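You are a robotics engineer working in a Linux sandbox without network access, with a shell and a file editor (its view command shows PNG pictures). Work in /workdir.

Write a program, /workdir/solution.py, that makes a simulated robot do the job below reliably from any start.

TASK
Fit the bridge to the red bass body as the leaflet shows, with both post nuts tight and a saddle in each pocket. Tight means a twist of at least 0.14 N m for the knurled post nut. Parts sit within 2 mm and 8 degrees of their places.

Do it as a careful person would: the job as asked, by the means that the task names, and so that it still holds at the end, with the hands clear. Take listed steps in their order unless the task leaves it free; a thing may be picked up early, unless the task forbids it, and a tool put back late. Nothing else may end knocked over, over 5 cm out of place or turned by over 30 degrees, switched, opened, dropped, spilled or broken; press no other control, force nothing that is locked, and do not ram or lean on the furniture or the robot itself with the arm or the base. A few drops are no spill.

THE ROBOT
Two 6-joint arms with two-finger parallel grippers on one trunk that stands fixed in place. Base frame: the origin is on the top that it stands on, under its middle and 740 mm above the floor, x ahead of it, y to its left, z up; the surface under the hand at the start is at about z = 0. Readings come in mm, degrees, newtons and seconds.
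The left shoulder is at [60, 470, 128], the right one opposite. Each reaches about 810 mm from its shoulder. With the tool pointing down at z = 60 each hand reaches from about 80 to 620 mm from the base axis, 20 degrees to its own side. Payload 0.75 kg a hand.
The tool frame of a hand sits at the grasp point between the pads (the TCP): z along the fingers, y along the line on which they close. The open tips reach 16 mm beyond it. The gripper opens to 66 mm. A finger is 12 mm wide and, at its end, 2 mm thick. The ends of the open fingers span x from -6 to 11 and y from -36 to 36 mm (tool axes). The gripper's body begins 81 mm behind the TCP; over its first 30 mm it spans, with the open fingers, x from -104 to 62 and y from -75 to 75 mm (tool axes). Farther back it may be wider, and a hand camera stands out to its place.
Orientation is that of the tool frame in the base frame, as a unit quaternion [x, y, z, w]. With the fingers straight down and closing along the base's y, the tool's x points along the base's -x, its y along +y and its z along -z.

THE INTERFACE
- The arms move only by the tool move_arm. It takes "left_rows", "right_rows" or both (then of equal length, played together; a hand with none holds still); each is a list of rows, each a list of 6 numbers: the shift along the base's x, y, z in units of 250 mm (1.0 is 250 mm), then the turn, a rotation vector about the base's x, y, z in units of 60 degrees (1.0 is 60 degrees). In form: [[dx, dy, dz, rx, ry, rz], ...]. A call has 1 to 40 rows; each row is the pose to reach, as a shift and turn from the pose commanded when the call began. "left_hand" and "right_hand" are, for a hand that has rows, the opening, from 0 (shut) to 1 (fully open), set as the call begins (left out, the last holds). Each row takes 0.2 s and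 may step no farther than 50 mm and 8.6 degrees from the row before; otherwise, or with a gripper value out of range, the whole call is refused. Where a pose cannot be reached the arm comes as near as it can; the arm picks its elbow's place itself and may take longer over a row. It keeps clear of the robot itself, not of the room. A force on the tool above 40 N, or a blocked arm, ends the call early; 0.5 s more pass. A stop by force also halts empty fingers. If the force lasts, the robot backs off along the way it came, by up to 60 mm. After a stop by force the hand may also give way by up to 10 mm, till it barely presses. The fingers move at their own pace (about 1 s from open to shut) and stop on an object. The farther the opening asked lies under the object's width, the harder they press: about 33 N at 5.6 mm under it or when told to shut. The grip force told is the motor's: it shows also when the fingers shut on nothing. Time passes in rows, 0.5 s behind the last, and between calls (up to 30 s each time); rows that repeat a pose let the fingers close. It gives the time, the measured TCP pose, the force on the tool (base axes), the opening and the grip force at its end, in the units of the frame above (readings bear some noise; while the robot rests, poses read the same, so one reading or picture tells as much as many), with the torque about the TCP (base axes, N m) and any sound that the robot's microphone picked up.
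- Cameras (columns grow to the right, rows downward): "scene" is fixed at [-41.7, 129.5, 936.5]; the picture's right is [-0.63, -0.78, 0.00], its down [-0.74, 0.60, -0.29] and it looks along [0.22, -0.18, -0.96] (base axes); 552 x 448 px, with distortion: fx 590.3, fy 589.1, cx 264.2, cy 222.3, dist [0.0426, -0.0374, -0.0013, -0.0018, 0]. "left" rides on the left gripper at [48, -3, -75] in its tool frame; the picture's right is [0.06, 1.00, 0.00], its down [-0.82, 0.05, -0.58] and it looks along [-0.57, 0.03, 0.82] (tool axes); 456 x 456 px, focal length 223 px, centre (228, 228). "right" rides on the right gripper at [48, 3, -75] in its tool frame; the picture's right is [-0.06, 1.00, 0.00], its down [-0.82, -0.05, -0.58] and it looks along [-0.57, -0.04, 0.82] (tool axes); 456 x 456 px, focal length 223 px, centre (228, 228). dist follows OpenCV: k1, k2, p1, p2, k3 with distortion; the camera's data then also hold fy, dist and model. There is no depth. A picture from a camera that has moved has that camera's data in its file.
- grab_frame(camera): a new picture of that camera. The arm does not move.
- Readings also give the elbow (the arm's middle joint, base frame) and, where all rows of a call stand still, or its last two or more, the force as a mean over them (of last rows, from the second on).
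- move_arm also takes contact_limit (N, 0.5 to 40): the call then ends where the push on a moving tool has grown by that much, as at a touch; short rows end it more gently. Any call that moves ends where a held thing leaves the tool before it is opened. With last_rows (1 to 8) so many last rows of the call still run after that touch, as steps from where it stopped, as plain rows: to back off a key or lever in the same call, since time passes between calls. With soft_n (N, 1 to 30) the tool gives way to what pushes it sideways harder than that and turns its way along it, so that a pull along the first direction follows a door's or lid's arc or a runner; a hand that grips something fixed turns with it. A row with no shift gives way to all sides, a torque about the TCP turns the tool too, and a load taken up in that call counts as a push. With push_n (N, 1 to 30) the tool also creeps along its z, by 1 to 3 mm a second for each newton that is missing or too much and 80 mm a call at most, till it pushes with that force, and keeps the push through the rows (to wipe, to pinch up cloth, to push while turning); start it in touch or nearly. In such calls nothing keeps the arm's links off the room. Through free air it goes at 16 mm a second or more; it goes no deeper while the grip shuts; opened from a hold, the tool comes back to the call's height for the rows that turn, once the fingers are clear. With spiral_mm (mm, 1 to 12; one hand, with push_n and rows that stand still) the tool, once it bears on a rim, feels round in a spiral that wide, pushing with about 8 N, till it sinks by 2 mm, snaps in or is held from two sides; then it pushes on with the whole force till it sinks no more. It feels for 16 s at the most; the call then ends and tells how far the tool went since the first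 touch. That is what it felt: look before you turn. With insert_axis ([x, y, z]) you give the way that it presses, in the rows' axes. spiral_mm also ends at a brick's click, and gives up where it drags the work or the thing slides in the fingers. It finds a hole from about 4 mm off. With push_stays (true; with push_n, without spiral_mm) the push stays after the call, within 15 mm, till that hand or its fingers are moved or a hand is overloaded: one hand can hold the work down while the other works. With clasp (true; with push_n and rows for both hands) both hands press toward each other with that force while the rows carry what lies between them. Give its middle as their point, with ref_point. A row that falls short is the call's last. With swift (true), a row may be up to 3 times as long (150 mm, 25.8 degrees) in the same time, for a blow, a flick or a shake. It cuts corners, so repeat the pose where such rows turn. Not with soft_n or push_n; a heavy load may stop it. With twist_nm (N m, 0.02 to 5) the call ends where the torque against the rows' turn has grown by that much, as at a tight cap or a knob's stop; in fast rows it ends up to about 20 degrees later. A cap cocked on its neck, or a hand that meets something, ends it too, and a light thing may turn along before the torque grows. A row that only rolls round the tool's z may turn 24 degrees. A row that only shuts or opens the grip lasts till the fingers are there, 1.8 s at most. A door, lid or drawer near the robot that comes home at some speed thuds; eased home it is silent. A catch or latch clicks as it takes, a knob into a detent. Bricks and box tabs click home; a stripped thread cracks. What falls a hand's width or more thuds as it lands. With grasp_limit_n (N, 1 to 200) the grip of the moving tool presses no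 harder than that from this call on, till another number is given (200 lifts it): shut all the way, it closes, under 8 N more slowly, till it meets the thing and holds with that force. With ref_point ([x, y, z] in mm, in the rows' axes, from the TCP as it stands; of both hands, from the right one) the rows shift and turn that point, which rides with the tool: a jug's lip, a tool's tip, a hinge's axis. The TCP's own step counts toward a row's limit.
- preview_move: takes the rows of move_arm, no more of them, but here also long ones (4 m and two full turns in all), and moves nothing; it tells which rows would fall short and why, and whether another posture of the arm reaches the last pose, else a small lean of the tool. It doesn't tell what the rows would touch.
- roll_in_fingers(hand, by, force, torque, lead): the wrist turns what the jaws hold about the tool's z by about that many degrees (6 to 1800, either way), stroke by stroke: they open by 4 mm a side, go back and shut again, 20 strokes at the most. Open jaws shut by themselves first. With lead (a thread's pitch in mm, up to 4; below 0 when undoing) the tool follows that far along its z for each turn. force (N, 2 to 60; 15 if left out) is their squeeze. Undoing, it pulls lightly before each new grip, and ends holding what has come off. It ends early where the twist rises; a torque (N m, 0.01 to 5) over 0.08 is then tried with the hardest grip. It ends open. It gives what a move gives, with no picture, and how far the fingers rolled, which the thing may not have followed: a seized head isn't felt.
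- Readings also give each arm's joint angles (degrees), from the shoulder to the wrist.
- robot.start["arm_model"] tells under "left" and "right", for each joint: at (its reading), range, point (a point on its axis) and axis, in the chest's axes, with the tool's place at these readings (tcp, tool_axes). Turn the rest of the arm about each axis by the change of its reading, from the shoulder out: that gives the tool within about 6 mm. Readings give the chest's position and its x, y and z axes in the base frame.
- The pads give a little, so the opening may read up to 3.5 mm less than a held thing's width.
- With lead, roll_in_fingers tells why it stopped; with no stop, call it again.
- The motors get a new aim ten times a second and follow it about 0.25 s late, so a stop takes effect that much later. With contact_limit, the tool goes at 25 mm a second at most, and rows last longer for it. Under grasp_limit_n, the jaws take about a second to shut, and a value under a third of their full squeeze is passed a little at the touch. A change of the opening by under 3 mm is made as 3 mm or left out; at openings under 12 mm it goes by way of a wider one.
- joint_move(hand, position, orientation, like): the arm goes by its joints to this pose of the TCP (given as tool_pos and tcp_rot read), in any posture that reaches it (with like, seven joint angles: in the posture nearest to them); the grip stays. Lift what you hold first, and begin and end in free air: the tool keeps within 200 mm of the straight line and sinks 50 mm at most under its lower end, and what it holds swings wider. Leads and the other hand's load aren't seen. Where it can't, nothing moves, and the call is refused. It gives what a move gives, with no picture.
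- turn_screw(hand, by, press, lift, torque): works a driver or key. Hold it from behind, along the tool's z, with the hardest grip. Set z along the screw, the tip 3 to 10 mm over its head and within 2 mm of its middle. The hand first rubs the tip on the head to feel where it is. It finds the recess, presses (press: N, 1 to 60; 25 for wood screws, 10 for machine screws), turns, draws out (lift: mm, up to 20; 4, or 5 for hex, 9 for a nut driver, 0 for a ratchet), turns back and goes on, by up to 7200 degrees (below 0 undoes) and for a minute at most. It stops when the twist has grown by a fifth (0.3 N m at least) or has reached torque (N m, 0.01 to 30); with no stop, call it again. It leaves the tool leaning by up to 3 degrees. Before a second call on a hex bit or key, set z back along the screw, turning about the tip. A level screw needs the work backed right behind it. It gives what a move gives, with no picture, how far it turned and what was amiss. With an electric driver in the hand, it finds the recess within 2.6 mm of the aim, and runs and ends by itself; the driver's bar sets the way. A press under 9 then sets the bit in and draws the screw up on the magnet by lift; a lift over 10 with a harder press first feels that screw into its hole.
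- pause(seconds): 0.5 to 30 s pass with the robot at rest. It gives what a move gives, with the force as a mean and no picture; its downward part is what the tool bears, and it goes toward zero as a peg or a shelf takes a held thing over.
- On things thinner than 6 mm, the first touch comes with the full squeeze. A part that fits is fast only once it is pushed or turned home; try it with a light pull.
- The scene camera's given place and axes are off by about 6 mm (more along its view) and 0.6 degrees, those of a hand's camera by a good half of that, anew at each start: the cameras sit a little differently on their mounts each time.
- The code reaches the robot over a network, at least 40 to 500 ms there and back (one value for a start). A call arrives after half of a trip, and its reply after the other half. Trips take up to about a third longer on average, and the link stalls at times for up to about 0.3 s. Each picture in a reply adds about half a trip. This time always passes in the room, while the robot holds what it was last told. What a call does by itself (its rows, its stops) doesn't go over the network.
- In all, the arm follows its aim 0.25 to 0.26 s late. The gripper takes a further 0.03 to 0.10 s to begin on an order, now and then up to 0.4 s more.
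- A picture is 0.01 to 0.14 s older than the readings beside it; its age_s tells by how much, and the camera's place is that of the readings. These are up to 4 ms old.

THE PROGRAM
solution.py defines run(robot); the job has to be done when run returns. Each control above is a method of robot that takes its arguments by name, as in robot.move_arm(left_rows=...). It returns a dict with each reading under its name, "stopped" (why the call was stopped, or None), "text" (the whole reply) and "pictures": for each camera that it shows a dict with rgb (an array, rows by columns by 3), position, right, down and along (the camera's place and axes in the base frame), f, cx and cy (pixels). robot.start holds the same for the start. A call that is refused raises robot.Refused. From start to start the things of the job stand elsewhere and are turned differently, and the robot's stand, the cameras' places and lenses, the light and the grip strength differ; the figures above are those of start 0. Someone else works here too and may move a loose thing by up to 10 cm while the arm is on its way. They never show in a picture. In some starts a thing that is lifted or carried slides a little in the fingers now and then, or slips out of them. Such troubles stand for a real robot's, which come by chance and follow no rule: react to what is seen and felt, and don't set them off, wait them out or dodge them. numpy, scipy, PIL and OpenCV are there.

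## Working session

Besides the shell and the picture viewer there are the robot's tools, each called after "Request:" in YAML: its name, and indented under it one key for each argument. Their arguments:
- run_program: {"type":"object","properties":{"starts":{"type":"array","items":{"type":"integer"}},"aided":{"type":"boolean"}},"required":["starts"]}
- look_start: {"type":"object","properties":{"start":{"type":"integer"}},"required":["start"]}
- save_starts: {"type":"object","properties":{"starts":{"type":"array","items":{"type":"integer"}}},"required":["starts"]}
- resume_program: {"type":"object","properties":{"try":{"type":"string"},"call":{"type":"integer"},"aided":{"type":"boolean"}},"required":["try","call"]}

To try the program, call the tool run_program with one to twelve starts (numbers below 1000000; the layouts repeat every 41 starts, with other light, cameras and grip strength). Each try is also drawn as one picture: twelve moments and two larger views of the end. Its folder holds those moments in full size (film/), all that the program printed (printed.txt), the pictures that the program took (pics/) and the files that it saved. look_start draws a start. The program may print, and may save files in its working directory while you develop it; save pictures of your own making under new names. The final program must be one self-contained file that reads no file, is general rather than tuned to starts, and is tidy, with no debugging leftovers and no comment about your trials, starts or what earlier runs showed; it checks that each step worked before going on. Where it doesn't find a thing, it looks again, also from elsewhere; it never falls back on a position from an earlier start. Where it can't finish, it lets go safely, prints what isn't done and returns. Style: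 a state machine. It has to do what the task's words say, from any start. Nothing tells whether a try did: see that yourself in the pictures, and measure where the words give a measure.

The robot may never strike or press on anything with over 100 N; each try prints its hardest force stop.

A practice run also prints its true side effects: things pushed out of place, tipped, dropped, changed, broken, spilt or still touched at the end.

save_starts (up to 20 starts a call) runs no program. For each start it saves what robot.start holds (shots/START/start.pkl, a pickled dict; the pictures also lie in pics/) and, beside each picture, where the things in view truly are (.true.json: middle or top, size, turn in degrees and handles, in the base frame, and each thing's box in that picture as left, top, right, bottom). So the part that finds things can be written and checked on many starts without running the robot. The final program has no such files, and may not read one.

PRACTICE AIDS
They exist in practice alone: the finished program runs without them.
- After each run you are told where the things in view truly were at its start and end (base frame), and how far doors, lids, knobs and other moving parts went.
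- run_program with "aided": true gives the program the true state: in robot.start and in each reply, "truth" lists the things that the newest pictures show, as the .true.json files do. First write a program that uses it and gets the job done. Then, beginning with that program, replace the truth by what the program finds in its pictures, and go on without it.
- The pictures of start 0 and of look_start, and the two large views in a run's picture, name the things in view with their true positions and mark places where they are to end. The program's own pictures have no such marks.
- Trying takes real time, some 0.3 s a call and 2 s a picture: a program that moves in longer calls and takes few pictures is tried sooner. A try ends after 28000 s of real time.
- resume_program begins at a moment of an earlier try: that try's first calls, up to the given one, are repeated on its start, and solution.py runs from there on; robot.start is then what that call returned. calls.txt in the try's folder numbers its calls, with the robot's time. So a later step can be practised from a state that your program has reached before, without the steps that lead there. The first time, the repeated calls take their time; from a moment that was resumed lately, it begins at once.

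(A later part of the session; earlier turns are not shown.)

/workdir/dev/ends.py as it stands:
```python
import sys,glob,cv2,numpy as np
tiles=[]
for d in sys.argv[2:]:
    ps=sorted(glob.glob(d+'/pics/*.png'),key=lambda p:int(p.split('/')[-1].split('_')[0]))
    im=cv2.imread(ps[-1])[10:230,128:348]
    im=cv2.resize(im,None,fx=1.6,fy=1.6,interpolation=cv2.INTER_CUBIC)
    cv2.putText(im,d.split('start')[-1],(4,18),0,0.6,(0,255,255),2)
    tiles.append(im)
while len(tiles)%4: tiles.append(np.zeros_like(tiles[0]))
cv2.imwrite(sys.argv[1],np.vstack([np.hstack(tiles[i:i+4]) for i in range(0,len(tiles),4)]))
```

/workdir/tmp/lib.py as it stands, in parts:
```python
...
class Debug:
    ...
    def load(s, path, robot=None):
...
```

Request:
run_program:
  starts: [20500,20789,21079,21370,21660,21952,22242,22532,22823,23113,23403,23693]

```text
start 20500: the program ran to its end; ended at 1460 s after 472 calls; force stops 0; side effects: none; picture: runs/062_start20500/film.png
truly, at the start (base frame, mm): bridge bar middle [339.0, 71.0, 5.0], turned -96.0 degrees; brass saddle middle [142.0, 81.0, 8.0], turned -114.0 degrees; brass saddle middle [181.0, 101.0, 8.0], turned 51.0 degrees; brass saddle middle [113.0, 44.0, 8.0], turned -169.0 degrees; brass saddle middle [344.0, 23.0, 8.0], turned -37.0 degrees; knurled post nut middle [368.0, 154.0, 5.0], turned -127.0 degrees; knurled post nut middle [253.0, 157.0, 5.0], turned 169.0 degrees; wound coil middle [328.0, 260.0, 6.0], turned -93.0 degrees; wound coil middle [268.0, 260.0, 6.0], turned -88.0 degrees; pole piece middle [201.0, 209.0, 19.0], turned 90.0 degrees; pole piece middle [201.0, 243.0, 19.0], turned 90.0 degrees; pole piece middle [201.0, 277.0, 19.0], turned 90.0 degrees; pole piece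 middle [201.0, 311.0, 19.0], turned 90.0 degrees; red bass body middle [283.0, -224.0, 32.0], turned -90.0 degrees; pole piece middle [165.0, 209.0, 19.0], turned 90.0 degrees; pole piece middle [165.0, 243.0, 19.0], turned 90.0 degrees
truly, at the end (base frame, mm): bridge bar middle [280.0, -90.0, 52.0], turned -90.0 degrees; brass saddle middle [309.0, -92.0, 60.0], turned -89.0 degrees; brass saddle middle [271.0, -89.0, 60.0], turned 92.0 degrees; brass saddle middle [289.0, -91.0, 60.0], turned -90.0 degrees; brass saddle middle [252.0, -87.0, 60.0], turned -89.0 degrees; knurled post nut middle [230.0, -91.0, 62.0], turned 61.0 degrees; knurled post nut middle [330.0, -89.0, 62.0], turned 24.0 degrees; pickup leaflet middle [542.0, 450.0, 133.0], turned -90.0 degrees; pole piece middle [201.0, 311.0, 19.0], turned 90.0 degrees; wound coil middle [328.0, 260.0, 6.0], turned -93.0 degrees; wound coil middle [268.0, 260.0, 6.0], turned -88.0 degrees; pole piece middle [201.0, 277.0, 19.0], turned 90.0 degrees; pole piece middle [165.0, 311.0, 19.0], turned 90.0 degrees; pole piece middle [201.0, 243.0, 19.0], turned 90.0 degrees; pole piece middle [165.0, 277.0, 19.0], turned 90.0 degrees; red bass body middle [281.0, -224.0, 32.0], turned -89.0 degrees
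Tight: a nut took 0.25 N m as a rule and 0.26 at most (rounds: 2).
Tight: a nut took 0.25 N m as a rule and 0.26 at most (rounds: 2).

start 20789: the program ran to its end; ended at 1504 s after 470 calls; force stops 1, the hardest at 40 N; side effects: none; picture: runs/062_start20789/film.png
truly, at the start (base frame, mm): bridge bar middle [285.0, 52.0, 5.0], turned -103.0 degrees; brass saddle middle [83.0, -50.0, 8.0], turned -129.0 degrees; brass saddle middle [316.0, -32.0, 8.0], turned -172.0 degrees; brass saddle middle [125.0, 69.0, 8.0], turned -162.0 degrees; brass saddle middle [235.0, -13.0, 8.0], turned 38.0 degrees; knurled post nut middle [272.0, 119.0, 5.0], turned -172.0 degrees; knurled post nut middle [393.0, -25.0, 5.0], turned -43.0 degrees; wound coil middle [328.0, 210.0, 6.0], turned -93.0 degrees; pole piece middle [201.0, 159.0, 19.0], turned 90.0 degrees; wound coil middle [268.0, 210.0, 6.0], turned -88.0 degrees; red bass body middle [283.0, -274.0, 32.0], turned -90.0 degrees; pole piece middle [201.0, 193.0, 19.0], turned 90.0 degrees; pole piece middle [165.0, 159.0, 19.0], turned 90.0 degrees; pole piece middle [201.0, 227.0, 19.0], turned 90.0 degrees; pole piece middle [165.0, 193.0, 19.0], turned 90.0 degrees; pole piece middle [201.0, 261.0, 19.0], turned 90.0 degrees
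truly, at the end (base frame, mm): bridge bar middle [279.0, -140.0, 52.0], turned -89.0 degrees; brass saddle middle [251.0, -138.0, 60.0], turned -89.0 degrees; brass saddle middle [270.0, -139.0, 60.0], turned 90.0 degrees; brass saddle middle [308.0, -142.0, 60.0], turned -89.0 degrees; brass saddle middle [288.0, -141.0, 60.0], turned 90.0 degrees; knurled post nut middle [229.0, -141.0, 62.0], turned 116.0 degrees; knurled post nut middle [329.0, -140.0, 62.0], turned -115.0 degrees; pickup leaflet middle [542.0, 400.0, 133.0], turned -90.0 degrees; red bass body middle [280.0, -275.0, 32.0], turned -89.0 degrees; pole piece middle [201.0, 261.0, 19.0], turned 90.0 degrees; pole piece middle [165.0, 261.0, 19.0], turned 90.0 degrees; pole piece middle [201.0, 227.0, 19.0], turned 90.0 degrees; wound coil middle [328.0, 210.0, 6.0], turned -93.0 degrees; wound coil middle [268.0, 210.0, 6.0], turned -88.0 degrees; pole piece middle [165.0, 227.0, 19.0], turned 90.0 degrees; pole piece middle [201.0, 193.0, 19.0], turned 90.0 degrees
Tight: a nut took 0.26 N m as a rule and 0.28 at most (rounds: 3).
Setback: the right arm: stopped in row 3 (right hand): the force on the tool passed its limit at 40 N (the readings are from after the stop); the commanded pose is now the measured one
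Tight: a nut took 0.30 N m as a rule and 0.30 at most (rounds: 1).

start 21079: the program ran to its end; ended at 1813 s after 697 calls; force stops 0; side effects: none; picture: runs/062_start21079/film.png
truly, at the start (base frame, mm): bridge bar middle [125.0, 24.0, 5.0], turned -75.0 degrees; brass saddle middle [424.0, 49.0, 8.0], turned 139.0 degrees; brass saddle middle [517.0, 152.0, 8.0], turned 48.0 degrees; brass saddle middle [168.0, -154.0, 8.0], turned -94.0 degrees; brass saddle middle [464.0, 17.0, 8.0], turned -56.0 degrees; knurled post nut middle [337.0, 12.0, 5.0], turned 136.0 degrees; knurled post nut middle [247.0, 73.0, 5.0], turned 81.0 degrees; pole piece middle [301.0, 159.0, 19.0], turned 90.0 degrees; pole piece middle [301.0, 193.0, 19.0], turned 90.0 degrees; pole piece middle [265.0, 159.0, 19.0], turned 90.0 degrees; pole piece middle [265.0, 193.0, 19.0], turned 90.0 degrees; pole piece middle [301.0, 227.0, 19.0], turned 90.0 degrees; pole piece middle [265.0, 227.0, 19.0], turned 90.0 degrees; pole piece middle [301.0, 261.0, 19.0], turned 90.0 degrees; wound coil middle [368.0, 210.0, 6.0], turned -88.0 degrees; red bass body middle [383.0, -274.0, 32.0], turned -90.0 degrees
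truly, at the end (base frame, mm): bridge bar middle [383.0, -139.0, 52.0], turned -90.0 degrees; brass saddle middle [373.0, -138.0, 60.0], turned 90.0 degrees; brass saddle middle [392.0, -140.0, 60.0], turned 89.0 degrees; brass saddle middle [411.0, -142.0, 60.0], turned -90.0 degrees; brass saddle middle [354.0, -136.0, 60.0], turned -90.0 degrees; knurled post nut middle [333.0, -140.0, 62.0], turned -75.0 degrees; knurled post nut middle [433.0, -140.0, 62.0], turned -97.0 degrees; pole piece middle [301.0, 261.0, 19.0], turned 90.0 degrees; pole piece middle [265.0, 261.0, 19.0], turned 90.0 degrees; red bass body middle [382.0, -274.0, 32.0], turned -90.0 degrees; pole piece middle [301.0, 227.0, 19.0], turned 90.0 degrees; pole piece middle [265.0, 227.0, 19.0], turned 90.0 degrees; pole piece middle [301.0, 193.0, 19.0], turned 90.0 degrees; pole piece middle [265.0, 193.0, 19.0], turned 90.0 degrees; wound coil middle [368.0, 210.0, 6.0], turned -88.0 degrees; wound coil middle [428.0, 210.0, 6.0], turned -93.0 degrees
Tight: a nut took 0.17 N m as a rule and 0.23 at most (rounds: 8).
Tight: a nut took 0.26 N m as a rule and 0.27 at most (rounds: 2).
Setback: the saddle is not as it was

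start 21370: the program ran to its end; ended at 1372 s after 538 calls; force stops 0; side effects: none; picture: runs/062_start21370/film.png
truly, at the start (base frame, mm): bridge bar middle [73.0, 153.0, 5.0], turned -46.0 degrees; brass saddle middle [408.0, 171.0, 8.0], turned 7.0 degrees; brass saddle middle [305.0, 135.0, 8.0], turned 37.0 degrees; brass saddle middle [435.0, 227.0, 8.0], turned -67.0 degrees; brass saddle middle [369.0, 150.0, 8.0], turned 44.0 degrees; knurled post nut middle [154.0, 34.0, 5.0], turned 147.0 degrees; knurled post nut middle [205.0, 206.0, 5.0], turned 78.0 degrees; red bass body middle [383.0, -124.0, 32.0], turned -90.0 degrees; wound coil middle [428.0, 360.0, 6.0], turned -93.0 degrees; wound coil middle [368.0, 360.0, 6.0], turned -88.0 degrees; pole piece middle [301.0, 411.0, 19.0], turned 90.0 degrees; pole piece middle [265.0, 411.0, 19.0], turned 90.0 degrees; bridge leaflet middle [642.0, 20.0, 133.0], turned -90.0 degrees; pickup leaflet middle [642.0, 550.0, 133.0], turned -90.0 degrees
truly, at the end (base frame, mm): bridge bar middle [381.0, 11.0, 52.0], turned -90.0 degrees; brass saddle middle [391.0, 10.0, 60.0], turned 90.0 degrees; brass saddle middle [353.0, 14.0, 60.0], turned 91.0 degrees; brass saddle middle [410.0, 8.0, 60.0], turned -89.0 degrees; brass saddle middle [372.0, 12.0, 60.0], turned 90.0 degrees; knurled post nut middle [331.0, 11.0, 62.0], turned 1.0 degrees; knurled post nut middle [431.0, 11.0, 62.0], turned 161.0 degrees; wound coil middle [428.0, 360.0, 6.0], turned -93.0 degrees; pickup leaflet middle [642.0, 550.0, 133.0], turned -90.0 degrees; red bass body middle [382.0, -123.0, 32.0], turned -90.0 degrees
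Tight: a nut took 0.24 N m as a rule and 0.24 at most (rounds: 3).
Tight: a nut took 0.21 N m as a rule and 0.26 at most (rounds: 4).

start 21660: the program ran to its end; ended at 2319 s after 873 calls; force stops 0; side effects: none; picture: runs/062_start21660/film.png
truly, at the start (base frame, mm): bridge bar middle [427.0, 81.0, 5.0], turned -108.0 degrees; brass saddle middle [96.0, 177.0, 8.0], turned 82.0 degrees; brass saddle middle [392.0, 150.0, 8.0], turned 44.0 degrees; brass saddle middle [269.0, 147.0, 8.0], turned -25.0 degrees; brass saddle middle [320.0, 74.0, 8.0], turned 134.0 degrees; knurled post nut middle [156.0, -13.0, 5.0], turned 164.0 degrees; knurled post nut middle [270.0, 47.0, 5.0], turned 38.0 degrees; pole piece middle [301.0, 209.0, 19.0], turned 90.0 degrees; pole piece middle [301.0, 243.0, 19.0], turned 90.0 degrees; pole piece middle [301.0, 277.0, 19.0], turned 90.0 degrees; wound coil middle [368.0, 260.0, 6.0], turned -88.0 degrees; red bass body middle [383.0, -224.0, 32.0], turned -90.0 degrees; pole piece middle [265.0, 209.0, 19.0], turned 90.0 degrees; pole piece middle [265.0, 243.0, 19.0], turned 90.0 degrees; wound coil middle [428.0, 260.0, 6.0], turned -93.0 degrees; pole piece middle [301.0, 311.0, 19.0], turned 90.0 degrees
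truly, at the end (base frame, mm): bridge bar middle [380.0, -91.0, 52.0], turned -90.0 degrees; brass saddle middle [351.0, -88.0, 60.0], turned 90.0 degrees; brass saddle middle [389.0, -92.0, 60.0], turned 90.0 degrees; brass saddle middle [370.0, -90.0, 60.0], turned -90.0 degrees; brass saddle middle [408.0, -94.0, 60.0], turned 90.0 degrees; knurled post nut middle [430.0, -90.0, 62.0], turned -3.0 degrees; knurled post nut middle [330.0, -91.0, 62.0], turned -112.0 degrees; pole piece middle [301.0, 311.0, 19.0], turned 90.0 degrees; pole piece middle [265.0, 311.0, 19.0], turned 90.0 degrees; pole piece middle [301.0, 277.0, 19.0], turned 90.0 degrees; pole piece middle [265.0, 277.0, 19.0], turned 90.0 degrees; pole piece middle [301.0, 243.0, 19.0], turned 90.0 degrees; pole piece middle [265.0, 243.0, 19.0], turned 90.0 degrees; wound coil middle [368.0, 260.0, 6.0], turned -88.0 degrees; pole piece middle [301.0, 209.0, 19.0], turned 90.0 degrees; wound coil middle [428.0, 260.0, 6.0], turned -93.0 degrees
Tight: a nut took 0.19 N m as a rule and 0.22 at most (rounds: 6).
Tight: a nut took 0.18 N m as a rule and 0.24 at most (rounds: 8).

start 21952: the program ran to its end; ended at 2456 s after 955 calls; force stops 0; side effects: none; picture: runs/062_start21952/film.png
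truly, at the start (base frame, mm): bridge bar middle [547.0, -23.0, 5.0], turned 78.0 degrees; brass saddle middle [150.0, -238.0, 8.0], turned 88.0 degrees; brass saddle middle [101.0, -130.0, 8.0], turned -69.0 degrees; brass saddle middle [353.0, -131.0, 8.0], turned -121.0 degrees; brass saddle middle [213.0, -56.0, 8.0], turned -116.0 degrees; knurled post nut middle [105.0, -269.0, 5.0], turned 173.0 degrees; knurled post nut middle [423.0, -128.0, 5.0], turned -46.0 degrees; pole piece middle [251.0, 9.0, 19.0], turned 90.0 degrees; pole piece middle [251.0, 43.0, 19.0], turned 90.0 degrees; pole piece middle [215.0, 9.0, 19.0], turned 90.0 degrees; pole piece middle [251.0, 77.0, 19.0], turned 90.0 degrees; pole piece middle [215.0, 43.0, 19.0], turned 90.0 degrees; wound coil middle [318.0, 60.0, 6.0], turned -88.0 degrees; pole piece middle [215.0, 77.0, 19.0], turned 90.0 degrees; pole piece middle [251.0, 111.0, 19.0], turned 90.0 degrees; wound coil middle [378.0, 60.0, 6.0], turned -93.0 degrees
truly, at the end (base frame, mm): bridge bar middle [328.0, -290.0, 52.0], turned 91.0 degrees; brass saddle middle [299.0, -288.0, 60.0], turned 91.0 degrees; brass saddle middle [356.0, -293.0, 60.0], turned -89.0 degrees; brass saddle middle [337.0, -292.0, 60.0], turned -89.0 degrees; brass saddle middle [318.0, -290.0, 60.0], turned -89.0 degrees; knurled post nut middle [378.0, -290.0, 62.0], turned -42.0 degrees; knurled post nut middle [278.0, -292.0, 62.0], turned 62.0 degrees; red bass body middle [330.0, -425.0, 32.0], turned -89.0 degrees; bridge leaflet middle [592.0, -280.0, 133.0], turned -90.0 degrees; pickup leaflet middle [593.0, 246.0, 133.0], turned -89.0 degrees; pole piece middle [251.0, 111.0, 19.0], turned 90.0 degrees; pole piece middle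 [215.0, 111.0, 19.0], turned 90.0 degrees; pole piece middle [251.0, 77.0, 19.0], turned 90.0 degrees; pole piece middle [215.0, 77.0, 19.0], turned 90.0 degrees; wound coil middle [318.0, 60.0, 6.0], turned -88.0 degrees; wound coil middle [378.0, 60.0, 6.0], turned -93.0 degrees
Tight: a nut took 0.13 N m as a rule and 0.16 at most (rounds: 12).
Tight: a nut took 0.20 N m as a rule and 0.24 at most (rounds: 5).

start 22242: the program ran to its end; ended at 1701 s after 517 calls; force stops 0; side effects: none; picture: runs/062_start22242/film.png
truly, at the start (base frame, mm): bridge bar middle [437.0, -60.0, 5.0], turned -78.0 degrees; brass saddle middle [348.0, -1.0, 8.0], turned -40.0 degrees; brass saddle middle [372.0, 71.0, 8.0], turned -55.0 degrees; brass saddle middle [507.0, 108.0, 8.0], turned 28.0 degrees; brass saddle middle [383.0, 22.0, 8.0], turned -8.0 degrees; knurled post nut middle [430.0, 3.0, 5.0], turned 133.0 degrees; knurled post nut middle [445.0, 83.0, 5.0], turned -88.0 degrees; pole piece middle [301.0, 109.0, 19.0], turned 90.0 degrees; pole piece middle [301.0, 143.0, 19.0], turned 90.0 degrees; pole piece middle [301.0, 177.0, 19.0], turned 90.0 degrees; pole piece middle [265.0, 109.0, 19.0], turned 90.0 degrees; pole piece middle [265.0, 143.0, 19.0], turned 90.0 degrees; wound coil middle [368.0, 160.0, 6.0], turned -88.0 degrees; pole piece middle [265.0, 177.0, 19.0], turned 90.0 degrees; pole piece middle [301.0, 211.0, 19.0], turned 90.0 degrees; pole piece middle [265.0, 211.0, 19.0], turned 90.0 degrees
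truly, at the end (base frame, mm): bridge bar middle [379.0, -190.0, 52.0], turned -89.0 degrees; brass saddle middle [408.0, -193.0, 60.0], turned -89.0 degrees; brass saddle middle [388.0, -190.0, 60.0], turned -89.0 degrees; brass saddle middle [350.0, -187.0, 60.0], turned 91.0 degrees; brass saddle middle [370.0, -189.0, 60.0], turned -90.0 degrees; knurled post nut middle [329.0, -191.0, 62.0], turned -23.0 degrees; knurled post nut middle [429.0, -190.0, 62.0], turned 95.0 degrees; red bass body middle [380.0, -324.0, 32.0], turned -89.0 degrees; pole piece middle [301.0, 211.0, 19.0], turned 90.0 degrees; pole piece middle [265.0, 211.0, 19.0], turned 90.0 degrees; pole piece middle [301.0, 177.0, 19.0], turned 90.0 degrees; pole piece middle [265.0, 177.0, 19.0], turned 90.0 degrees; pole piece middle [301.0, 143.0, 19.0], turned 90.0 degrees; wound coil middle [368.0, 160.0, 6.0], turned -88.0 degrees; pole piece middle [265.0, 143.0, 19.0], turned 90.0 degrees; pickup leaflet middle [642.0, 350.0, 133.0], turned -90.0 degrees
Tight: a nut took 0.26 N m as a rule and 0.26 at most (rounds: 2).
Tight: a nut took 0.27 N m as a rule and 0.30 at most (rounds: 2).

start 22532: the program ran to its end; ended at 1855 s after 612 calls; force stops 0; side effects: none; picture: runs/062_start22532/film.png
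truly, at the start (base frame, mm): bridge bar middle [271.0, 72.0, 5.0], turned -59.0 degrees; brass saddle middle [24.0, 95.0, 8.0], turned -175.0 degrees; brass saddle middle [371.0, 88.0, 8.0], turned 116.0 degrees; brass saddle middle [74.0, 43.0, 8.0], turned 112.0 degrees; brass saddle middle [357.0, 151.0, 8.0], turned -154.0 degrees; knurled post nut middle [172.0, 39.0, 5.0], turned -12.0 degrees; knurled post nut middle [144.0, 146.0, 5.0], turned 169.0 degrees; bridge leaflet middle [551.0, -80.0, 133.0], turned -90.0 degrees; red bass body middle [283.0, -224.0, 32.0], turned -90.0 degrees; wound coil middle [328.0, 260.0, 6.0], turned -93.0 degrees; wound coil middle [268.0, 260.0, 6.0], turned -88.0 degrees; pole piece middle [201.0, 243.0, 19.0], turned 90.0 degrees; pole piece middle [201.0, 277.0, 19.0], turned 90.0 degrees; pole piece middle [201.0, 209.0, 19.0], turned 90.0 degrees; pole piece middle [201.0, 311.0, 19.0], turned 90.0 degrees; pole piece middle [165.0, 243.0, 19.0], turned 90.0 degrees
truly, at the end (base frame, mm): bridge bar middle [279.0, -92.0, 52.0], turned -89.0 degrees; brass saddle middle [251.0, -89.0, 60.0], turned -89.0 degrees; brass saddle middle [308.0, -94.0, 60.0], turned 91.0 degrees; brass saddle middle [269.0, -91.0, 60.0], turned 91.0 degrees; brass saddle middle [289.0, -93.0, 60.0], turned 91.0 degrees; knurled post nut middle [329.0, -91.0, 62.0], turned -174.0 degrees; knurled post nut middle [229.0, -93.0, 62.0], turned 10.0 degrees; pickup leaflet middle [542.0, 450.0, 133.0], turned -90.0 degrees; pole piece middle [201.0, 311.0, 19.0], turned 90.0 degrees; wound coil middle [328.0, 260.0, 6.0], turned -93.0 degrees; pole piece middle [201.0, 277.0, 19.0], turned 90.0 degrees; wound coil middle [268.0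, 260.0, 6.0], turned -88.0 degrees; pole piece middle [165.0, 311.0, 19.0], turned 90.0 degrees; pole piece middle [201.0, 243.0, 19.0], turned 90.0 degrees; pole piece middle [165.0, 277.0, 19.0], turned 90.0 degrees; red bass body middle [281.0, -226.0, 32.0], turned -89.0 degrees
Tight: a nut took 0.25 N m as a rule and 0.25 at most (rounds: 2).
Tight: a nut took 0.23 N m as a rule and 0.25 at most (rounds: 5).
Setback: the saddle is not as it was

start 22823: the program ran to its end; ended at 1373 s after 470 calls; force stops 0; side effects: none; picture: runs/062_start22823/film.png
truly, at the start (base frame, mm): bridge bar middle [462.0, -17.0, 5.0], turned -82.0 degrees; brass saddle middle [185.0, 11.0, 8.0], turned 94.0 degrees; brass saddle middle [253.0, 9.0, 8.0], turned -172.0 degrees; brass saddle middle [350.0, 32.0, 8.0], turned -89.0 degrees; brass saddle middle [147.0, -162.0, 8.0], turned -113.0 degrees; knurled post nut middle [482.0, 93.0, 5.0], turned -14.0 degrees; knurled post nut middle [357.0, -50.0, 5.0], turned 129.0 degrees; red bass body middle [383.0, -324.0, 32.0], turned -90.0 degrees; pole piece middle [301.0, 109.0, 19.0], turned 90.0 degrees; pole piece middle [265.0, 109.0, 19.0], turned 90.0 degrees; pole piece middle [301.0, 143.0, 19.0], turned 90.0 degrees; pole piece middle [265.0, 143.0, 19.0], turned 90.0 degrees; pole piece middle [301.0, 177.0, 19.0], turned 90.0 degrees; pole piece middle [265.0, 177.0, 19.0], turned 90.0 degrees; wound coil middle [368.0, 160.0, 6.0], turned -88.0 degrees; pole piece middle [301.0, 211.0, 19.0], turned 90.0 degrees
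truly, at the end (base frame, mm): bridge bar middle [381.0, -190.0, 52.0], turned -90.0 degrees; brass saddle middle [410.0, -193.0, 60.0], turned 90.0 degrees; brass saddle middle [391.0, -191.0, 60.0], turned -90.0 degrees; brass saddle middle [353.0, -187.0, 60.0], turned -90.0 degrees; brass saddle middle [372.0, -189.0, 60.0], turned -90.0 degrees; knurled post nut middle [331.0, -190.0, 62.0], turned 137.0 degrees; knurled post nut middle [431.0, -190.0, 62.0], turned -11.0 degrees; red bass body middle [381.0, -324.0, 32.0], turned -90.0 degrees; brass base plate middle [283.0, 535.0, 26.0], turned -90.0 degrees; alnico bar middle [358.0, 535.0, 18.0], turned -90.0 degrees; pole piece middle [301.0, 211.0, 19.0], turned 90.0 degrees; pole piece middle [265.0, 211.0, 19.0], turned 90.0 degrees; pole piece middle [301.0, 177.0, 19.0], turned 90.0 degrees; pole piece middle [265.0, 177.0, 19.0], turned 90.0 degrees; pole piece middle [301.0, 143.0, 19.0], turned 90.0 degrees; wound coil middle [368.0, 160.0, 6.0], turned -88.0 degrees
Tight: a nut took 0.26 N m as a rule and 0.28 at most (rounds: 2).
Setback: the nut is not as it was
Tight: a nut took 0.23 N m as a rule and 0.25 at most (rounds: 3).

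start 23113: the program ran to its end; ended at 1703 s after 562 calls; force stops 0; side effects: none; picture: runs/062_start23113/film.png
truly, at the start (base frame, mm): bridge bar middle [456.0, 80.0, 5.0], turned -79.0 degrees; brass saddle middle [446.0, 178.0, 8.0], turned -86.0 degrees; brass saddle middle [351.0, 33.0, 8.0], turned 138.0 degrees; brass saddle middle [469.0, 210.0, 8.0], turned -116.0 degrees; knurled post nut middle [143.0, 12.0, 5.0], turned -152.0 degrees; knurled post nut middle [412.0, 24.0, 5.0], turned 168.0 degrees; pole piece middle [301.0, 209.0, 19.0], turned 90.0 degrees; pole piece middle [265.0, 209.0, 19.0], turned 90.0 degrees; pole piece middle [301.0, 243.0, 19.0], turned 90.0 degrees; pole piece middle [265.0, 243.0, 19.0], turned 90.0 degrees; pole piece middle [301.0, 277.0, 19.0], turned 90.0 degrees; red bass body middle [383.0, -224.0, 32.0], turned -90.0 degrees; pole piece middle [265.0, 277.0, 19.0], turned 90.0 degrees; wound coil middle [368.0, 260.0, 6.0], turned -88.0 degrees; pole piece middle [301.0, 311.0, 19.0], turned 90.0 degrees; wound coil middle [428.0, 260.0, 6.0], turned -93.0 degrees
truly, at the end (base frame, mm): bridge bar middle [382.0, -90.0, 52.0], turned -90.0 degrees; brass saddle middle [372.0, -89.0, 60.0], turned -90.0 degrees; brass saddle middle [410.0, -92.0, 60.0], turned -90.0 degrees; brass saddle middle [391.0, -90.0, 60.0], turned 90.0 degrees; brass saddle middle [354.0, -87.0, 60.0], turned -90.0 degrees; knurled post nut middle [432.0, -90.0, 62.0], turned -15.0 degrees; knurled post nut middle [332.0, -90.0, 62.0], turned 75.0 degrees; pole piece middle [301.0, 311.0, 19.0], turned 90.0 degrees; pole piece middle [265.0, 311.0, 19.0], turned 90.0 degrees; pole piece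 middle [301.0, 277.0, 19.0], turned 90.0 degrees; pole piece middle [265.0, 277.0, 19.0], turned 90.0 degrees; pole piece middle [301.0, 243.0, 19.0], turned 90.0 degrees; pole piece middle [265.0, 243.0, 19.0], turned 90.0 degrees; wound coil middle [368.0, 260.0, 6.0], turned -88.0 degrees; pole piece middle [301.0, 209.0, 19.0], turned 90.0 degrees; wound coil middle [428.0, 260.0, 6.0], turned -93.0 degrees
Tight: a nut took 0.23 N m as a rule and 0.30 at most (rounds: 4).
Setback: the nut is not as it was
Tight: a nut took 0.25 N m as a rule and 0.26 at most (rounds: 2).

start 23403: the program ran to its end; ended at 2463 s after 986 calls; force stops 0; side effects: none; picture: runs/062_start23403/film.png
truly, at the start (base frame, mm): bridge bar middle [401.0, 181.0, 5.0], turned 86.0 degrees; brass saddle middle [391.0, 130.0, 8.0], turned -119.0 degrees; brass saddle middle [212.0, 82.0, 8.0], turned -153.0 degrees; brass saddle middle [56.0, 63.0, 8.0], turned -2.0 degrees; brass saddle middle [214.0, 181.0, 8.0], turned 83.0 degrees; knurled post nut middle [364.0, 81.0, 5.0], turned -76.0 degrees; knurled post nut middle [309.0, 127.0, 5.0], turned -22.0 degrees; pole piece middle [251.0, 259.0, 19.0], turned 90.0 degrees; wound coil middle [318.0, 310.0, 6.0], turned -88.0 degrees; pole piece middle [251.0, 293.0, 19.0], turned 90.0 degrees; wound coil middle [378.0, 310.0, 6.0], turned -93.0 degrees; pole piece middle [251.0, 327.0, 19.0], turned 90.0 degrees; pole piece middle [215.0, 259.0, 19.0], turned 90.0 degrees; pole piece middle [215.0, 293.0, 19.0], turned 90.0 degrees; pole piece middle [251.0, 361.0, 19.0], turned 90.0 degrees; red bass body middle [333.0, -174.0, 32.0], turned -90.0 degrees
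truly, at the end (base frame, mm): bridge bar middle [332.0, -39.0, 52.0], turned 90.0 degrees; brass saddle middle [342.0, -40.0, 60.0], turned -90.0 degrees; brass saddle middle [361.0, -42.0, 60.0], turned -90.0 degrees; brass saddle middle [304.0, -36.0, 60.0], turned -90.0 degrees; brass saddle middle [323.0, -38.0, 60.0], turned 90.0 degrees; knurled post nut middle [382.0, -39.0, 62.0], turned 74.0 degrees; knurled post nut middle [282.0, -40.0, 62.0], turned -159.0 degrees; pole piece middle [251.0, 361.0, 19.0], turned 90.0 degrees; pole piece middle [251.0, 327.0, 19.0], turned 90.0 degrees; pole piece middle [215.0, 361.0, 19.0], turned 90.0 degrees; wound coil middle [318.0, 310.0, 6.0], turned -88.0 degrees; pole piece middle [251.0, 293.0, 19.0], turned 90.0 degrees; wound coil middle [378.0, 310.0, 6.0], turned -93.0 degrees; pole piece middle [215.0, 327.0, 19.0], turned 90.0 degrees; pole piece middle [215.0, 293.0, 19.0], turned 90.0 degrees; pole piece middle [251.0, 259.0, 19.0], turned 90.0 degrees
Setback: the nut is not as it was
Tight: a nut took 0.18 N m as a rule and 0.20 at most (rounds: 8).
Tight: a nut took 0.17 N m as a rule and 0.20 at most (rounds: 9).

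start 23693: the program ran to its end; ended at 1820 s after 685 calls; force stops 1, the hardest at 40 N; side effects: none; picture: runs/062_start23693/film.png
truly, at the start (base frame, mm): bridge bar middle [479.0, 7.0, 5.0], turned 180.0 degrees; brass saddle middle [362.0, -16.0, 8.0], turned -153.0 degrees; brass saddle middle [197.0, -193.0, 8.0], turned -102.0 degrees; brass saddle middle [367.0, -63.0, 8.0], turned 177.0 degrees; brass saddle middle [364.0, 41.0, 8.0], turned -20.0 degrees; knurled post nut middle [304.0, -14.0, 5.0], turned -140.0 degrees; knurled post nut middle [44.0, -120.0, 5.0], turned -53.0 degrees; pole piece middle [301.0, 109.0, 19.0], turned 90.0 degrees; pole piece middle [265.0, 109.0, 19.0], turned 90.0 degrees; pole piece middle [301.0, 143.0, 19.0], turned 90.0 degrees; pole piece middle [265.0, 143.0, 19.0], turned 90.0 degrees; wound coil middle [368.0, 160.0, 6.0], turned -88.0 degrees; pole piece middle [301.0, 177.0, 19.0], turned 90.0 degrees; wound coil middle [428.0, 160.0, 6.0], turned -93.0 degrees; pole piece middle [265.0, 177.0, 19.0], turned 90.0 degrees; pole piece middle [301.0, 211.0, 19.0], turned 90.0 degrees
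truly, at the end (base frame, mm): bridge bar middle [382.0, -189.0, 52.0], turned -90.0 degrees; brass saddle middle [410.0, -192.0, 60.0], turned -90.0 degrees; brass saddle middle [391.0, -190.0, 60.0], turned -90.0 degrees; brass saddle middle [372.0, -188.0, 60.0], turned 90.0 degrees; brass saddle middle [354.0, -186.0, 60.0], turned -90.0 degrees; knurled post nut middle [432.0, -189.0, 62.0], turned 120.0 degrees; knurled post nut middle [332.0, -190.0, 62.0], turned 48.0 degrees; red bass body middle [382.0, -324.0, 32.0], turned -90.0 degrees; brass base plate middle [283.0, 535.0, 26.0], turned -90.0 degrees; alnico bar middle [358.0, 535.0, 18.0], turned -90.0 degrees; pole piece middle [301.0, 211.0, 19.0], turned 90.0 degrees; pole piece middle [265.0, 211.0, 19.0], turned 90.0 degrees; pole piece middle [301.0, 177.0, 19.0], turned 90.0 degrees; pole piece middle [265.0, 177.0, 19.0], turned 90.0 degrees; pole piece middle [301.0, 143.0, 19.0], turned 90.0 degrees; wound coil middle [368.0, 160.0, 6.0], turned -88.0 degrees
Setback: the right arm: stopped in row 17 (right hand): the force on the tool passed its limit at 40 N (the readings are from after the stop); the commanded pose is now the measured one
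Tight: a nut took 0.22 N m as a rule and 0.23 at most (rounds: 3).
Setback: the nut is not as it was
Tight: a nut took 0.18 N m as a rule and 0.24 at most (rounds: 7).
```

```bash
cd /workdir && sed -i 's/\[10:230,128:348\]/[0:230,113:343]/' dev/ends.py && python3 dev/ends.py /tmp/ends062.png runs/062_*; for d in runs/062_start20789 runs/062_start23693; do echo == $d; grep -v "move_arm$\|grab_frame$" $d/calls.txt | head -5 | cut -c1-200; head -3 $d/calls.txt; ls $d/pics | grep png | tr '\n' ' ' | cut -c1-900; echo; done; cat $(ls runs/062_start23693/pics/*.json | sed -n 30p)
```

```text
== runs/062_start20789
1 3.3 s move_arm
2 7.7 s move_arm
3 8.0 s grab_frame
000_left.png 000_right.png 000_scene.png 004_right.png 006_right.png 009_right.png 011_right.png 016_left.png 018_left.png 021_left.png 023_left.png 028_right.png 031_right.png 034_right.png 038_left.png 040_left.png 044_left.png 047_left.png 050_left.png 053_left.png 058_right.png 060_right.png 066_right.png 070_right.png 073_right.png 078_right.png 081_right.png 085_right.png 088_right.png 091_right.png 093_right.png 097_right.png 101_right.png 105_right.png 108_right.png 112_right.png 119_right.png 130_right.png 140_right.png 149_right.png 158_right.png 169_right.png 176_right.png 207_right.png 237_right.png 268_left.png 270_left.png 272_left.png 276_left.png 278_left.png 286_right.png 288_right.png 291_right.png 294_right.png 297_right.png 301_right.png 304_right.png 309_right.png 317_right.png 319_right.png 321_right.png 325_right.png 327_right.png 330_right.png 336_right.png 342_ri

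== runs/062_start23693
1 3.6 s move_arm
2 8.0 s move_arm
3 8.0 s grab_frame
000_left.png 000_right.png 000_scene.png 004_right.png 006_right.png 009_right.png 011_right.png 016_left.png 018_left.png 021_left.png 023_left.png 027_right.png 030_right.png 033_right.png 037_left.png 039_left.png 042_left.png 044_left.png 047_left.png 050_left.png 053_left.png 058_left.png 061_left.png 064_left.png 073_right.png 076_right.png 083_right.png 086_right.png 089_right.png 093_right.png 095_right.png 099_right.png 102_right.png 105_right.png 107_right.png 111_right.png 114_right.png 118_right.png 123_right.png 128_right.png 138_right.png 140_right.png 145_right.png 148_right.png 151_right.png 155_right.png 159_right.png 166_right.png 174_right.png 182_right.png 191_right.png 199_right.png 208_right.png 215_right.png 248_right.png 285_right.png 314_right.png 318_right.png 321_right.png 323_right.png 326_right.png 328_right.png 334_right.png 337_right.png 339_right.png 342_r

{"position": [335.9, -182.4, 156.9], "right": [0.0089, 0.9996, -0.0257], "down": [0.7844, 0.0089, 0.6202], "along": [0.6202, -0.0257, -0.784], "f": 222.8, "cx": 228.0, "cy": 228.0, "age_s": 0.026}
```

View /tmp/ends062.png

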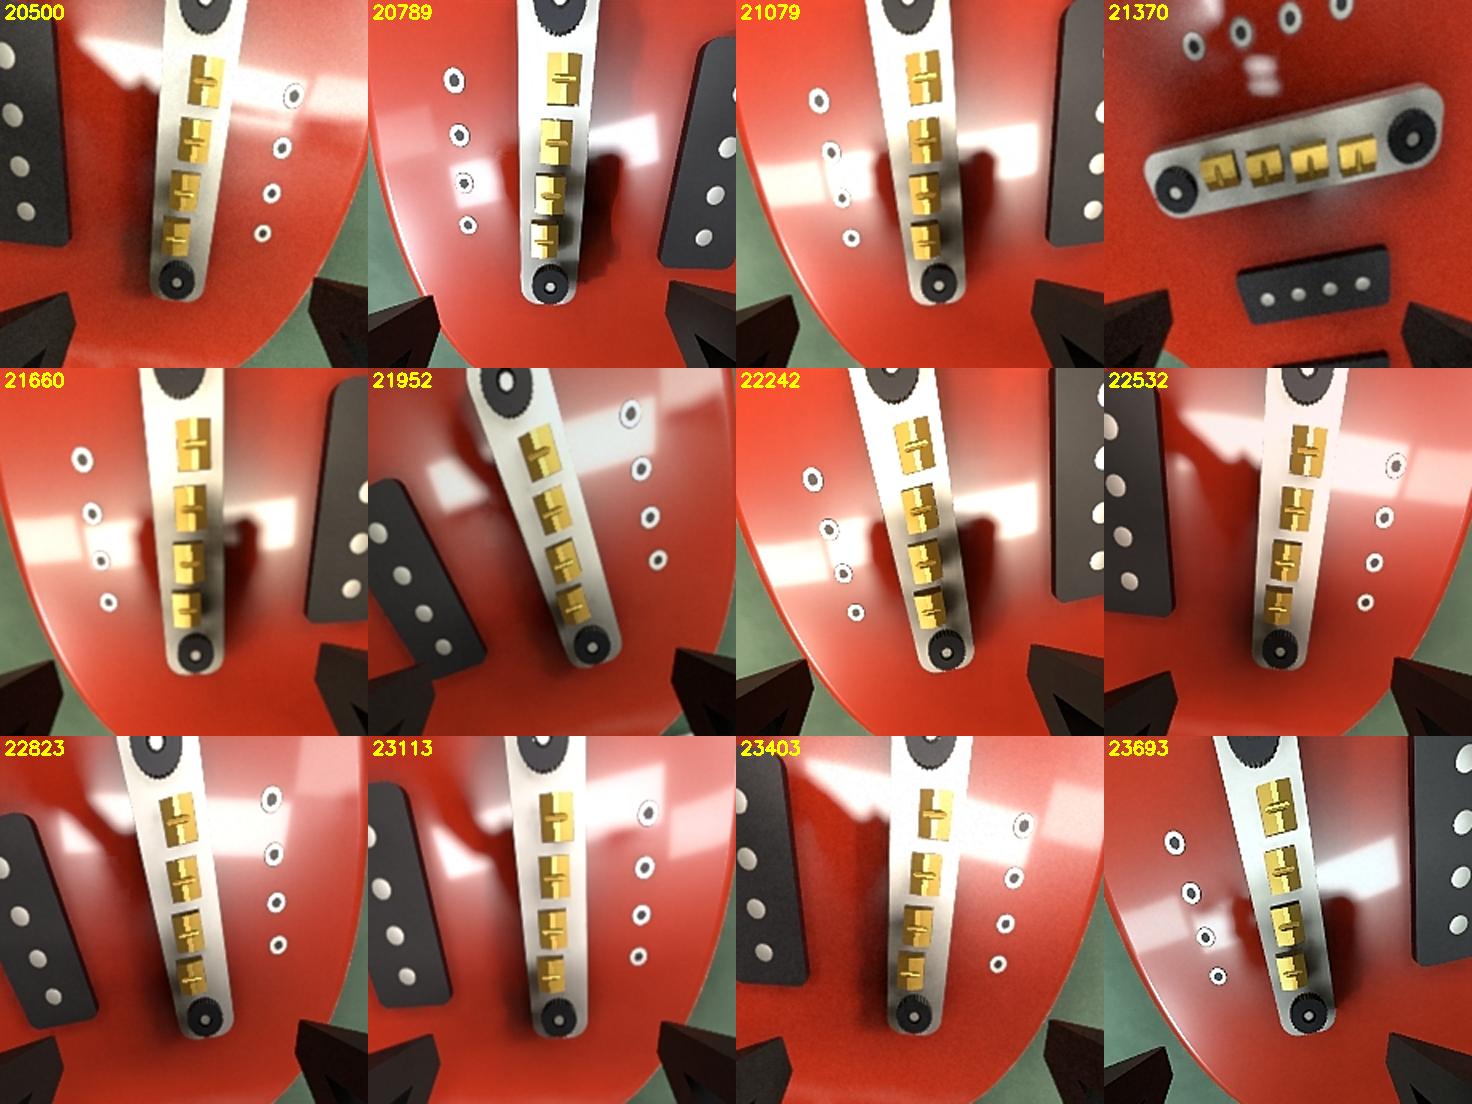

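```bash
cd /workdir && python3 - <<'E'
import json,glob,numpy as np
for d,lo,hi in (('runs/062_start20789',260,400),('runs/062_start23693',45,170)):
    print(d)
    for p in sorted(glob.glob(d+'/pics/*.json')):
        n=int(p.split('/')[-1].split('_')[0])
        if lo<=n<=hi:
            j=json.load(open(p)); print(' ',p.split('/')[-1][:-5],np.round(j['position']).astype(int),end=';')
    print()
    L=[l.split() for l in open(d+'/calls.txt')]
    t=[float(l[1]) for l in L]
    print(' '.join('%s:%s%.1f'%(l[0],'g' if 'grab' in l[3] else '',b-a) for l,a,b in zip(L[1:],t,t[1:]) if lo-25<=int(l[0])<=hi-25))
E
grep -n -B12 -A6 "passed its limit" runs/055_start64/trace.txt | cut -c1-170 | head -40
```

```text
runs/062_start20789
  268_left [225 116 134];  270_left [225 115 108];  272_left [226 115  92];  276_left [225 117 130];  278_left [173  58 119];  286_right [172  60 134];  288_right [172  59 107];  291_right [172  59  94];  294_right [171  57 126];  297_right [ 263 -107  178];  301_right [ 262 -106  162];  304_right [ 263 -105  158];  309_right [316  22 122];  317_right [320  23 132];  319_right [321  25 109];  321_right [320  24  92];  325_right [319  24 126];  327_right [ 264 -106  174];  330_right [ 262 -105  162];  336_right [ 262 -106  155];  342_right [ 263 -108  156];  349_right [ 260 -109  155];  357_right [ 260 -108  154];  366_right [ 260 -109  155];  373_right [ 260 -109  154];  381_right [ 260 -109  155];  388_right [ 254 -182  154];
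235:6.2 236:2.0 237:3.9 238:5.1 239:7.8 240:g0.3 241:6.1 242:g0.3 243:6.9 244:6.2 245:g0.3 246:2.3 247:3.9 248:g0.2 249:9.1 250:1.8 251:g0.3 252:6.6 253:6.1 254:g0.3 255:8.2 256:6.9 257:g0.3 258:1.5 259:1.8 260:2.2 261:7.0 262:g0.3 263:5.8 264:6.2 265:6.2 266:2.0 267:3.8 268:4.3 269:g0.3 270:6.2 271:g0.3 272:6.8 273:g0.3 274:2.6 275:3.8 276:g0.3 277:4.6 278:g0.3 279:6.6 280:6.2 281:g0.3 282:8.3 283:6.4 284:6.6 285:6.8 286:g0.3 287:8.2 288:4.4 289:2.0 290:1.0 291:4.6 292:g0.3 293:6.5 294:2.2 295:9.6 296:2.0 297:1.2 298:4.6 299:g0.3 300:6.6 301:2.0 302:10.4 303:2.0 304:1.2 305:4.6 306:g0.3 307:6.6 308:6.2 309:2.0 310:10.0 311:2.0 312:1.2 313:4.6 314:g0.3 315:6.6 316:2.2 317:10.4 318:2.0 319:1.2 320:4.6 321:g0.3 322:6.6 323:1.9 324:10.4 325:2.0 326:1.2 327:4.6 328:g0.4 329:6.5 330:2.2 331:5.7 332:2.2 333:1.2 334:1.8 335:g0.3 336:6.6 337:1.8 338:1.8 339:1.8 340:1.8 341:1.8 342:1.8 343:1.8 344:2.2 345:1.8 346:1.8 347:1.8 348:1.8 349:1.8 350:1.8 351:1.8 352:1.8 353:1.8 354:1.8 355:1.8 356:1.8 357:1.8 358:1.8 359:1.8 360:1.8 361:2.0 362:3.8 363:5.9 364:g0.3 365:7.0 366:g0.3 367:6.2 368:g0.3 369:6.8 370:6.2 371:g0.3 372:2.4 373:3.8 374:g0.3 375:5.6
runs/062_start23693
  047_left [309 -15 260];  050_left [480  -8 136];  053_left [479 -15 124];  058_left [478 -17 101];  061_left [478  -9 129];  064_left [244 -25 126];  073_right [239  54 134];  076_right [239  53 104];  083_right [238  54  90];  086_right [240  55 124];  089_right [ 335 -183  167];  093_right [ 336 -182  157];  095_right [ 336 -182  150];  099_right [ 336 -182  136];  102_right [ 336 -183  174];  105_right [251  -4 130];  107_right [250  -5 107];  111_right [250  -5  87];  114_right [251  -5 127];  118_right [ 475 -162  171];  123_right [ 476 -161  161];  128_right [441  -9 118];  138_right [443  -8 138];  140_right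 [442  -9 110];  145_right [441  -8  94];  148_right [441  -8 124];  151_right [ 476 -162  172];  155_right [ 475 -162  163];  159_right [ 474 -162  156];  166_right [ 475 -162  160];
20:4.5 21:g0.1 22:5.7 23:g0.1 24:8.2 25:g0.1 26:2.8 27:7.0 28:g0.1 29:4.5 30:g0.1 31:5.5 32:g0.1 33:4.7 34:g0.1 35:6.0 36:g0.1 37:7.3 38:g0.0 39:5.8 40:g0.1 41:6.1 42:6.4 43:g0.1 44:2.0 45:3.6 46:g0.1 47:7.3 48:g0.1 49:5.4 50:6.0 51:1.8 52:3.6 53:5.3 54:7.2 55:g0.1 56:5.9 57:g0.1 58:6.5 59:6.0 60:6.0 61:5.9 62:g0.1 63:1.9 64:3.6 65:g0.1 66:6.3 67:g0.0 68:6.3 69:6.0 70:g0.1 71:8.0 72:g0.1 73:8.7 74:1.4 75:g0.1 76:1.8 77:3.6 78:g0.1 79:5.6 80:g0.1 81:5.9 82:g0.0 83:6.5 84:6.0 85:g0.1 86:2.4 87:3.6 88:g0.1 89:8.7 90:0.9 91:g0.1 92:6.3 93:6.1 94:5.9 95:g0.1 96:4.0 97:1.6 98:2.0 99:8.0 100:g0.1 101:5.4 102:6.0 103:6.0 104:6.0 105:1.8 106:3.5 107:4.1 108:g0.1 109:5.8 110:g0.1 111:6.4 112:6.0 113:6.0 114:g0.1 115:2.2 116:3.6 117:g0.0 118:4.3 119:g0.1 120:6.2 121:6.0 122:6.0 123:g0.1 124:7.9 125:7.2 126:g0.0 127:7.9 128:4.2 129:1.7 130:0.8 131:4.4 132:g0.1 133:6.2 134:1.8 135:12.2 136:1.8 137:0.9 138:4.4 139:g0.1 140:6.3 141:1.9 142:11.0 143:1.8 144:1.0 145:4.3
65-#72 measure nut 50 0.68 0.68 [172.93  35.84   0.14   0.     0.06   0.  ] 
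66-#72 grasp off [-0.12 -0.28 -1.09  0.12 -0.04  0.14]
67-#75 in hand 37 0.8 0.8 change [-0.04 -0.1   0.26  0.01  0.02  0.  ] at [ 0.32 -0.1  16.87] width 16.6
68-#75 == start_nut 1
69-#78 in hand 44 0.96 0.96 change [-0.06 -0.01  0.12  0.05  0.44 -0.  ] at [ 0.26 -0.11 16.99] width 16.6
70-#78 site 84 0.89 [-0.16  0.34 -0.25 -0.17  0.21 -0.06]
71-#78 part from place [  -0.63   -0.69   26.14    0.66    0.71 -139.44] ('TRUE', [332.0, -90.0, 89.0], -152.0, 1)
72-#80   land [-0.11  0.51 -1.92 -0.09 -0.1  -0.02] [ 0.5  0.9 -0.1]
73-#81   land [-0.31  0.85 -0.02 -0.02  0.05  0.1 ] [ 0.3  1.4 -0.2]
74-#82 in hand 39 0.87 0.87 change [ 0.07  0.04 -0.08  0.13  0.4  -0.  ] at [ 0.33 -0.07 16.91] width 16.6
75-#82 site 84 0.97 [-0.28 -0.16 -0.02 -0.29  0.27  0.17]
76-#82 part from place [  -0.02    0.77   11.64    0.33    0.01 -139.38] ('TRUE', [333.0, -88.0, 74.0], -152.0, 0)
77:   #83 move_arm {} stopped: stopped in row 16 (right hand): the force on the tool passed its limit at 40 N (the readings are from after the stop); the commanded pose i
78:Setback: the right arm: stopped in row 16 (right hand): the force on the tool passed its limit at 40 N (the readings are from after the stop); the commanded pose is no
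79-#83 == recover 1
80-#85 == set_down 1
81-#85 spot 2.0 [ 200.   40. -150.]
82-#87 in hand 36 0.78 0.78 change [-0.61 -0.06  0.02  0.04 -1.04 -0.  ] at [-0.28 -0.13 16.93] width 16.7
83-#91 == choose 1
84-#91 == approach 1
```

```bash
cd /workdir && python3 - <<'E'
import cv2,numpy as np
ps=['runs/062_start20789/pics/304_right.png','runs/062_start20789/pics/309_right.png','runs/062_start23693/pics/123_right.png','runs/062_start23693/pics/128_right.png']
cv2.imwrite('/tmp/stops.png',np.hstack([cv2.resize(cv2.imread(p)[130:330,128:328],None,fx=1.5,fy=1.5,interpolation=cv2.INTER_CUBIC) for p in ps]))
E
md5sum solution.py final_062.py runs/062_start20500/solution.py; grep -n -i "dbg\|truth\|trial\|start [0-9]\|earlier\|open(\|TODO" solution.py; grep -n "^import\|^from\|print(" solution.py | cut -c1-140
```

```text
a8370ba87e8c4a24e13005a03355a051  solution.py
a8370ba87e8c4a24e13005a03355a051  final_062.py
a8370ba87e8c4a24e13005a03355a051  runs/062_start20500/solution.py
7:from collections import Counter, namedtuple
8:from itertools import islice, product
10:import cv2
11:import numpy as np
12:from scipy import ndimage
13:from scipy.spatial.transform import Rotation
1373:                print('Setback:', setback)
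1377:                print(f'Not done: the {slot.kind} at {slot.pose[0, 3]:+.0f} mm along the bridge.')
1816:        print(f'{verdict}: a nut took {usual:.2f} N m as a rule and {most:.2f} at most (rounds: {rounds}).')
```

View /tmp/stops.png

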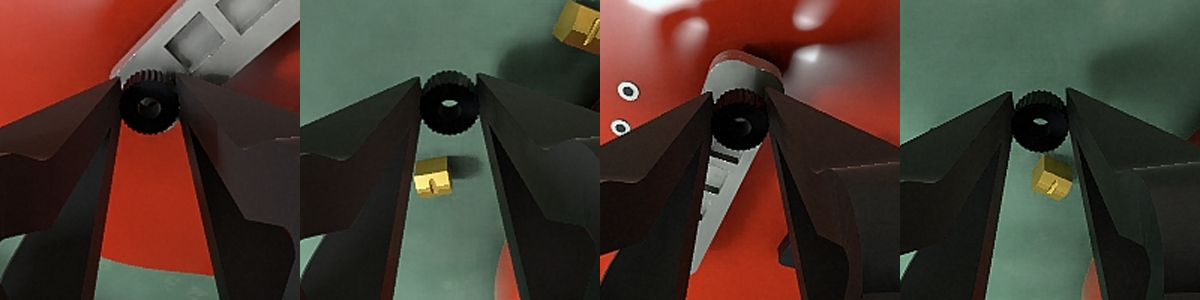

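```bash
cd /workdir && md5sum solution.py final_062.py && wc -l solution.py && python3 -m py_compile solution.py && echo compiles && grep -nE "open\(|pickle|truth|imread|imwrite|np\.load|np\.save" solution.py | head; ls -dt */ | head -8
```

```text
a8370ba87e8c4a24e13005a03355a051  solution.py
a8370ba87e8c4a24e13005a03355a051  final_062.py
1871 solution.py
compiles
__pycache__/
dev/
runs/
tmp/
src/
shots/
pics/
start0/
```

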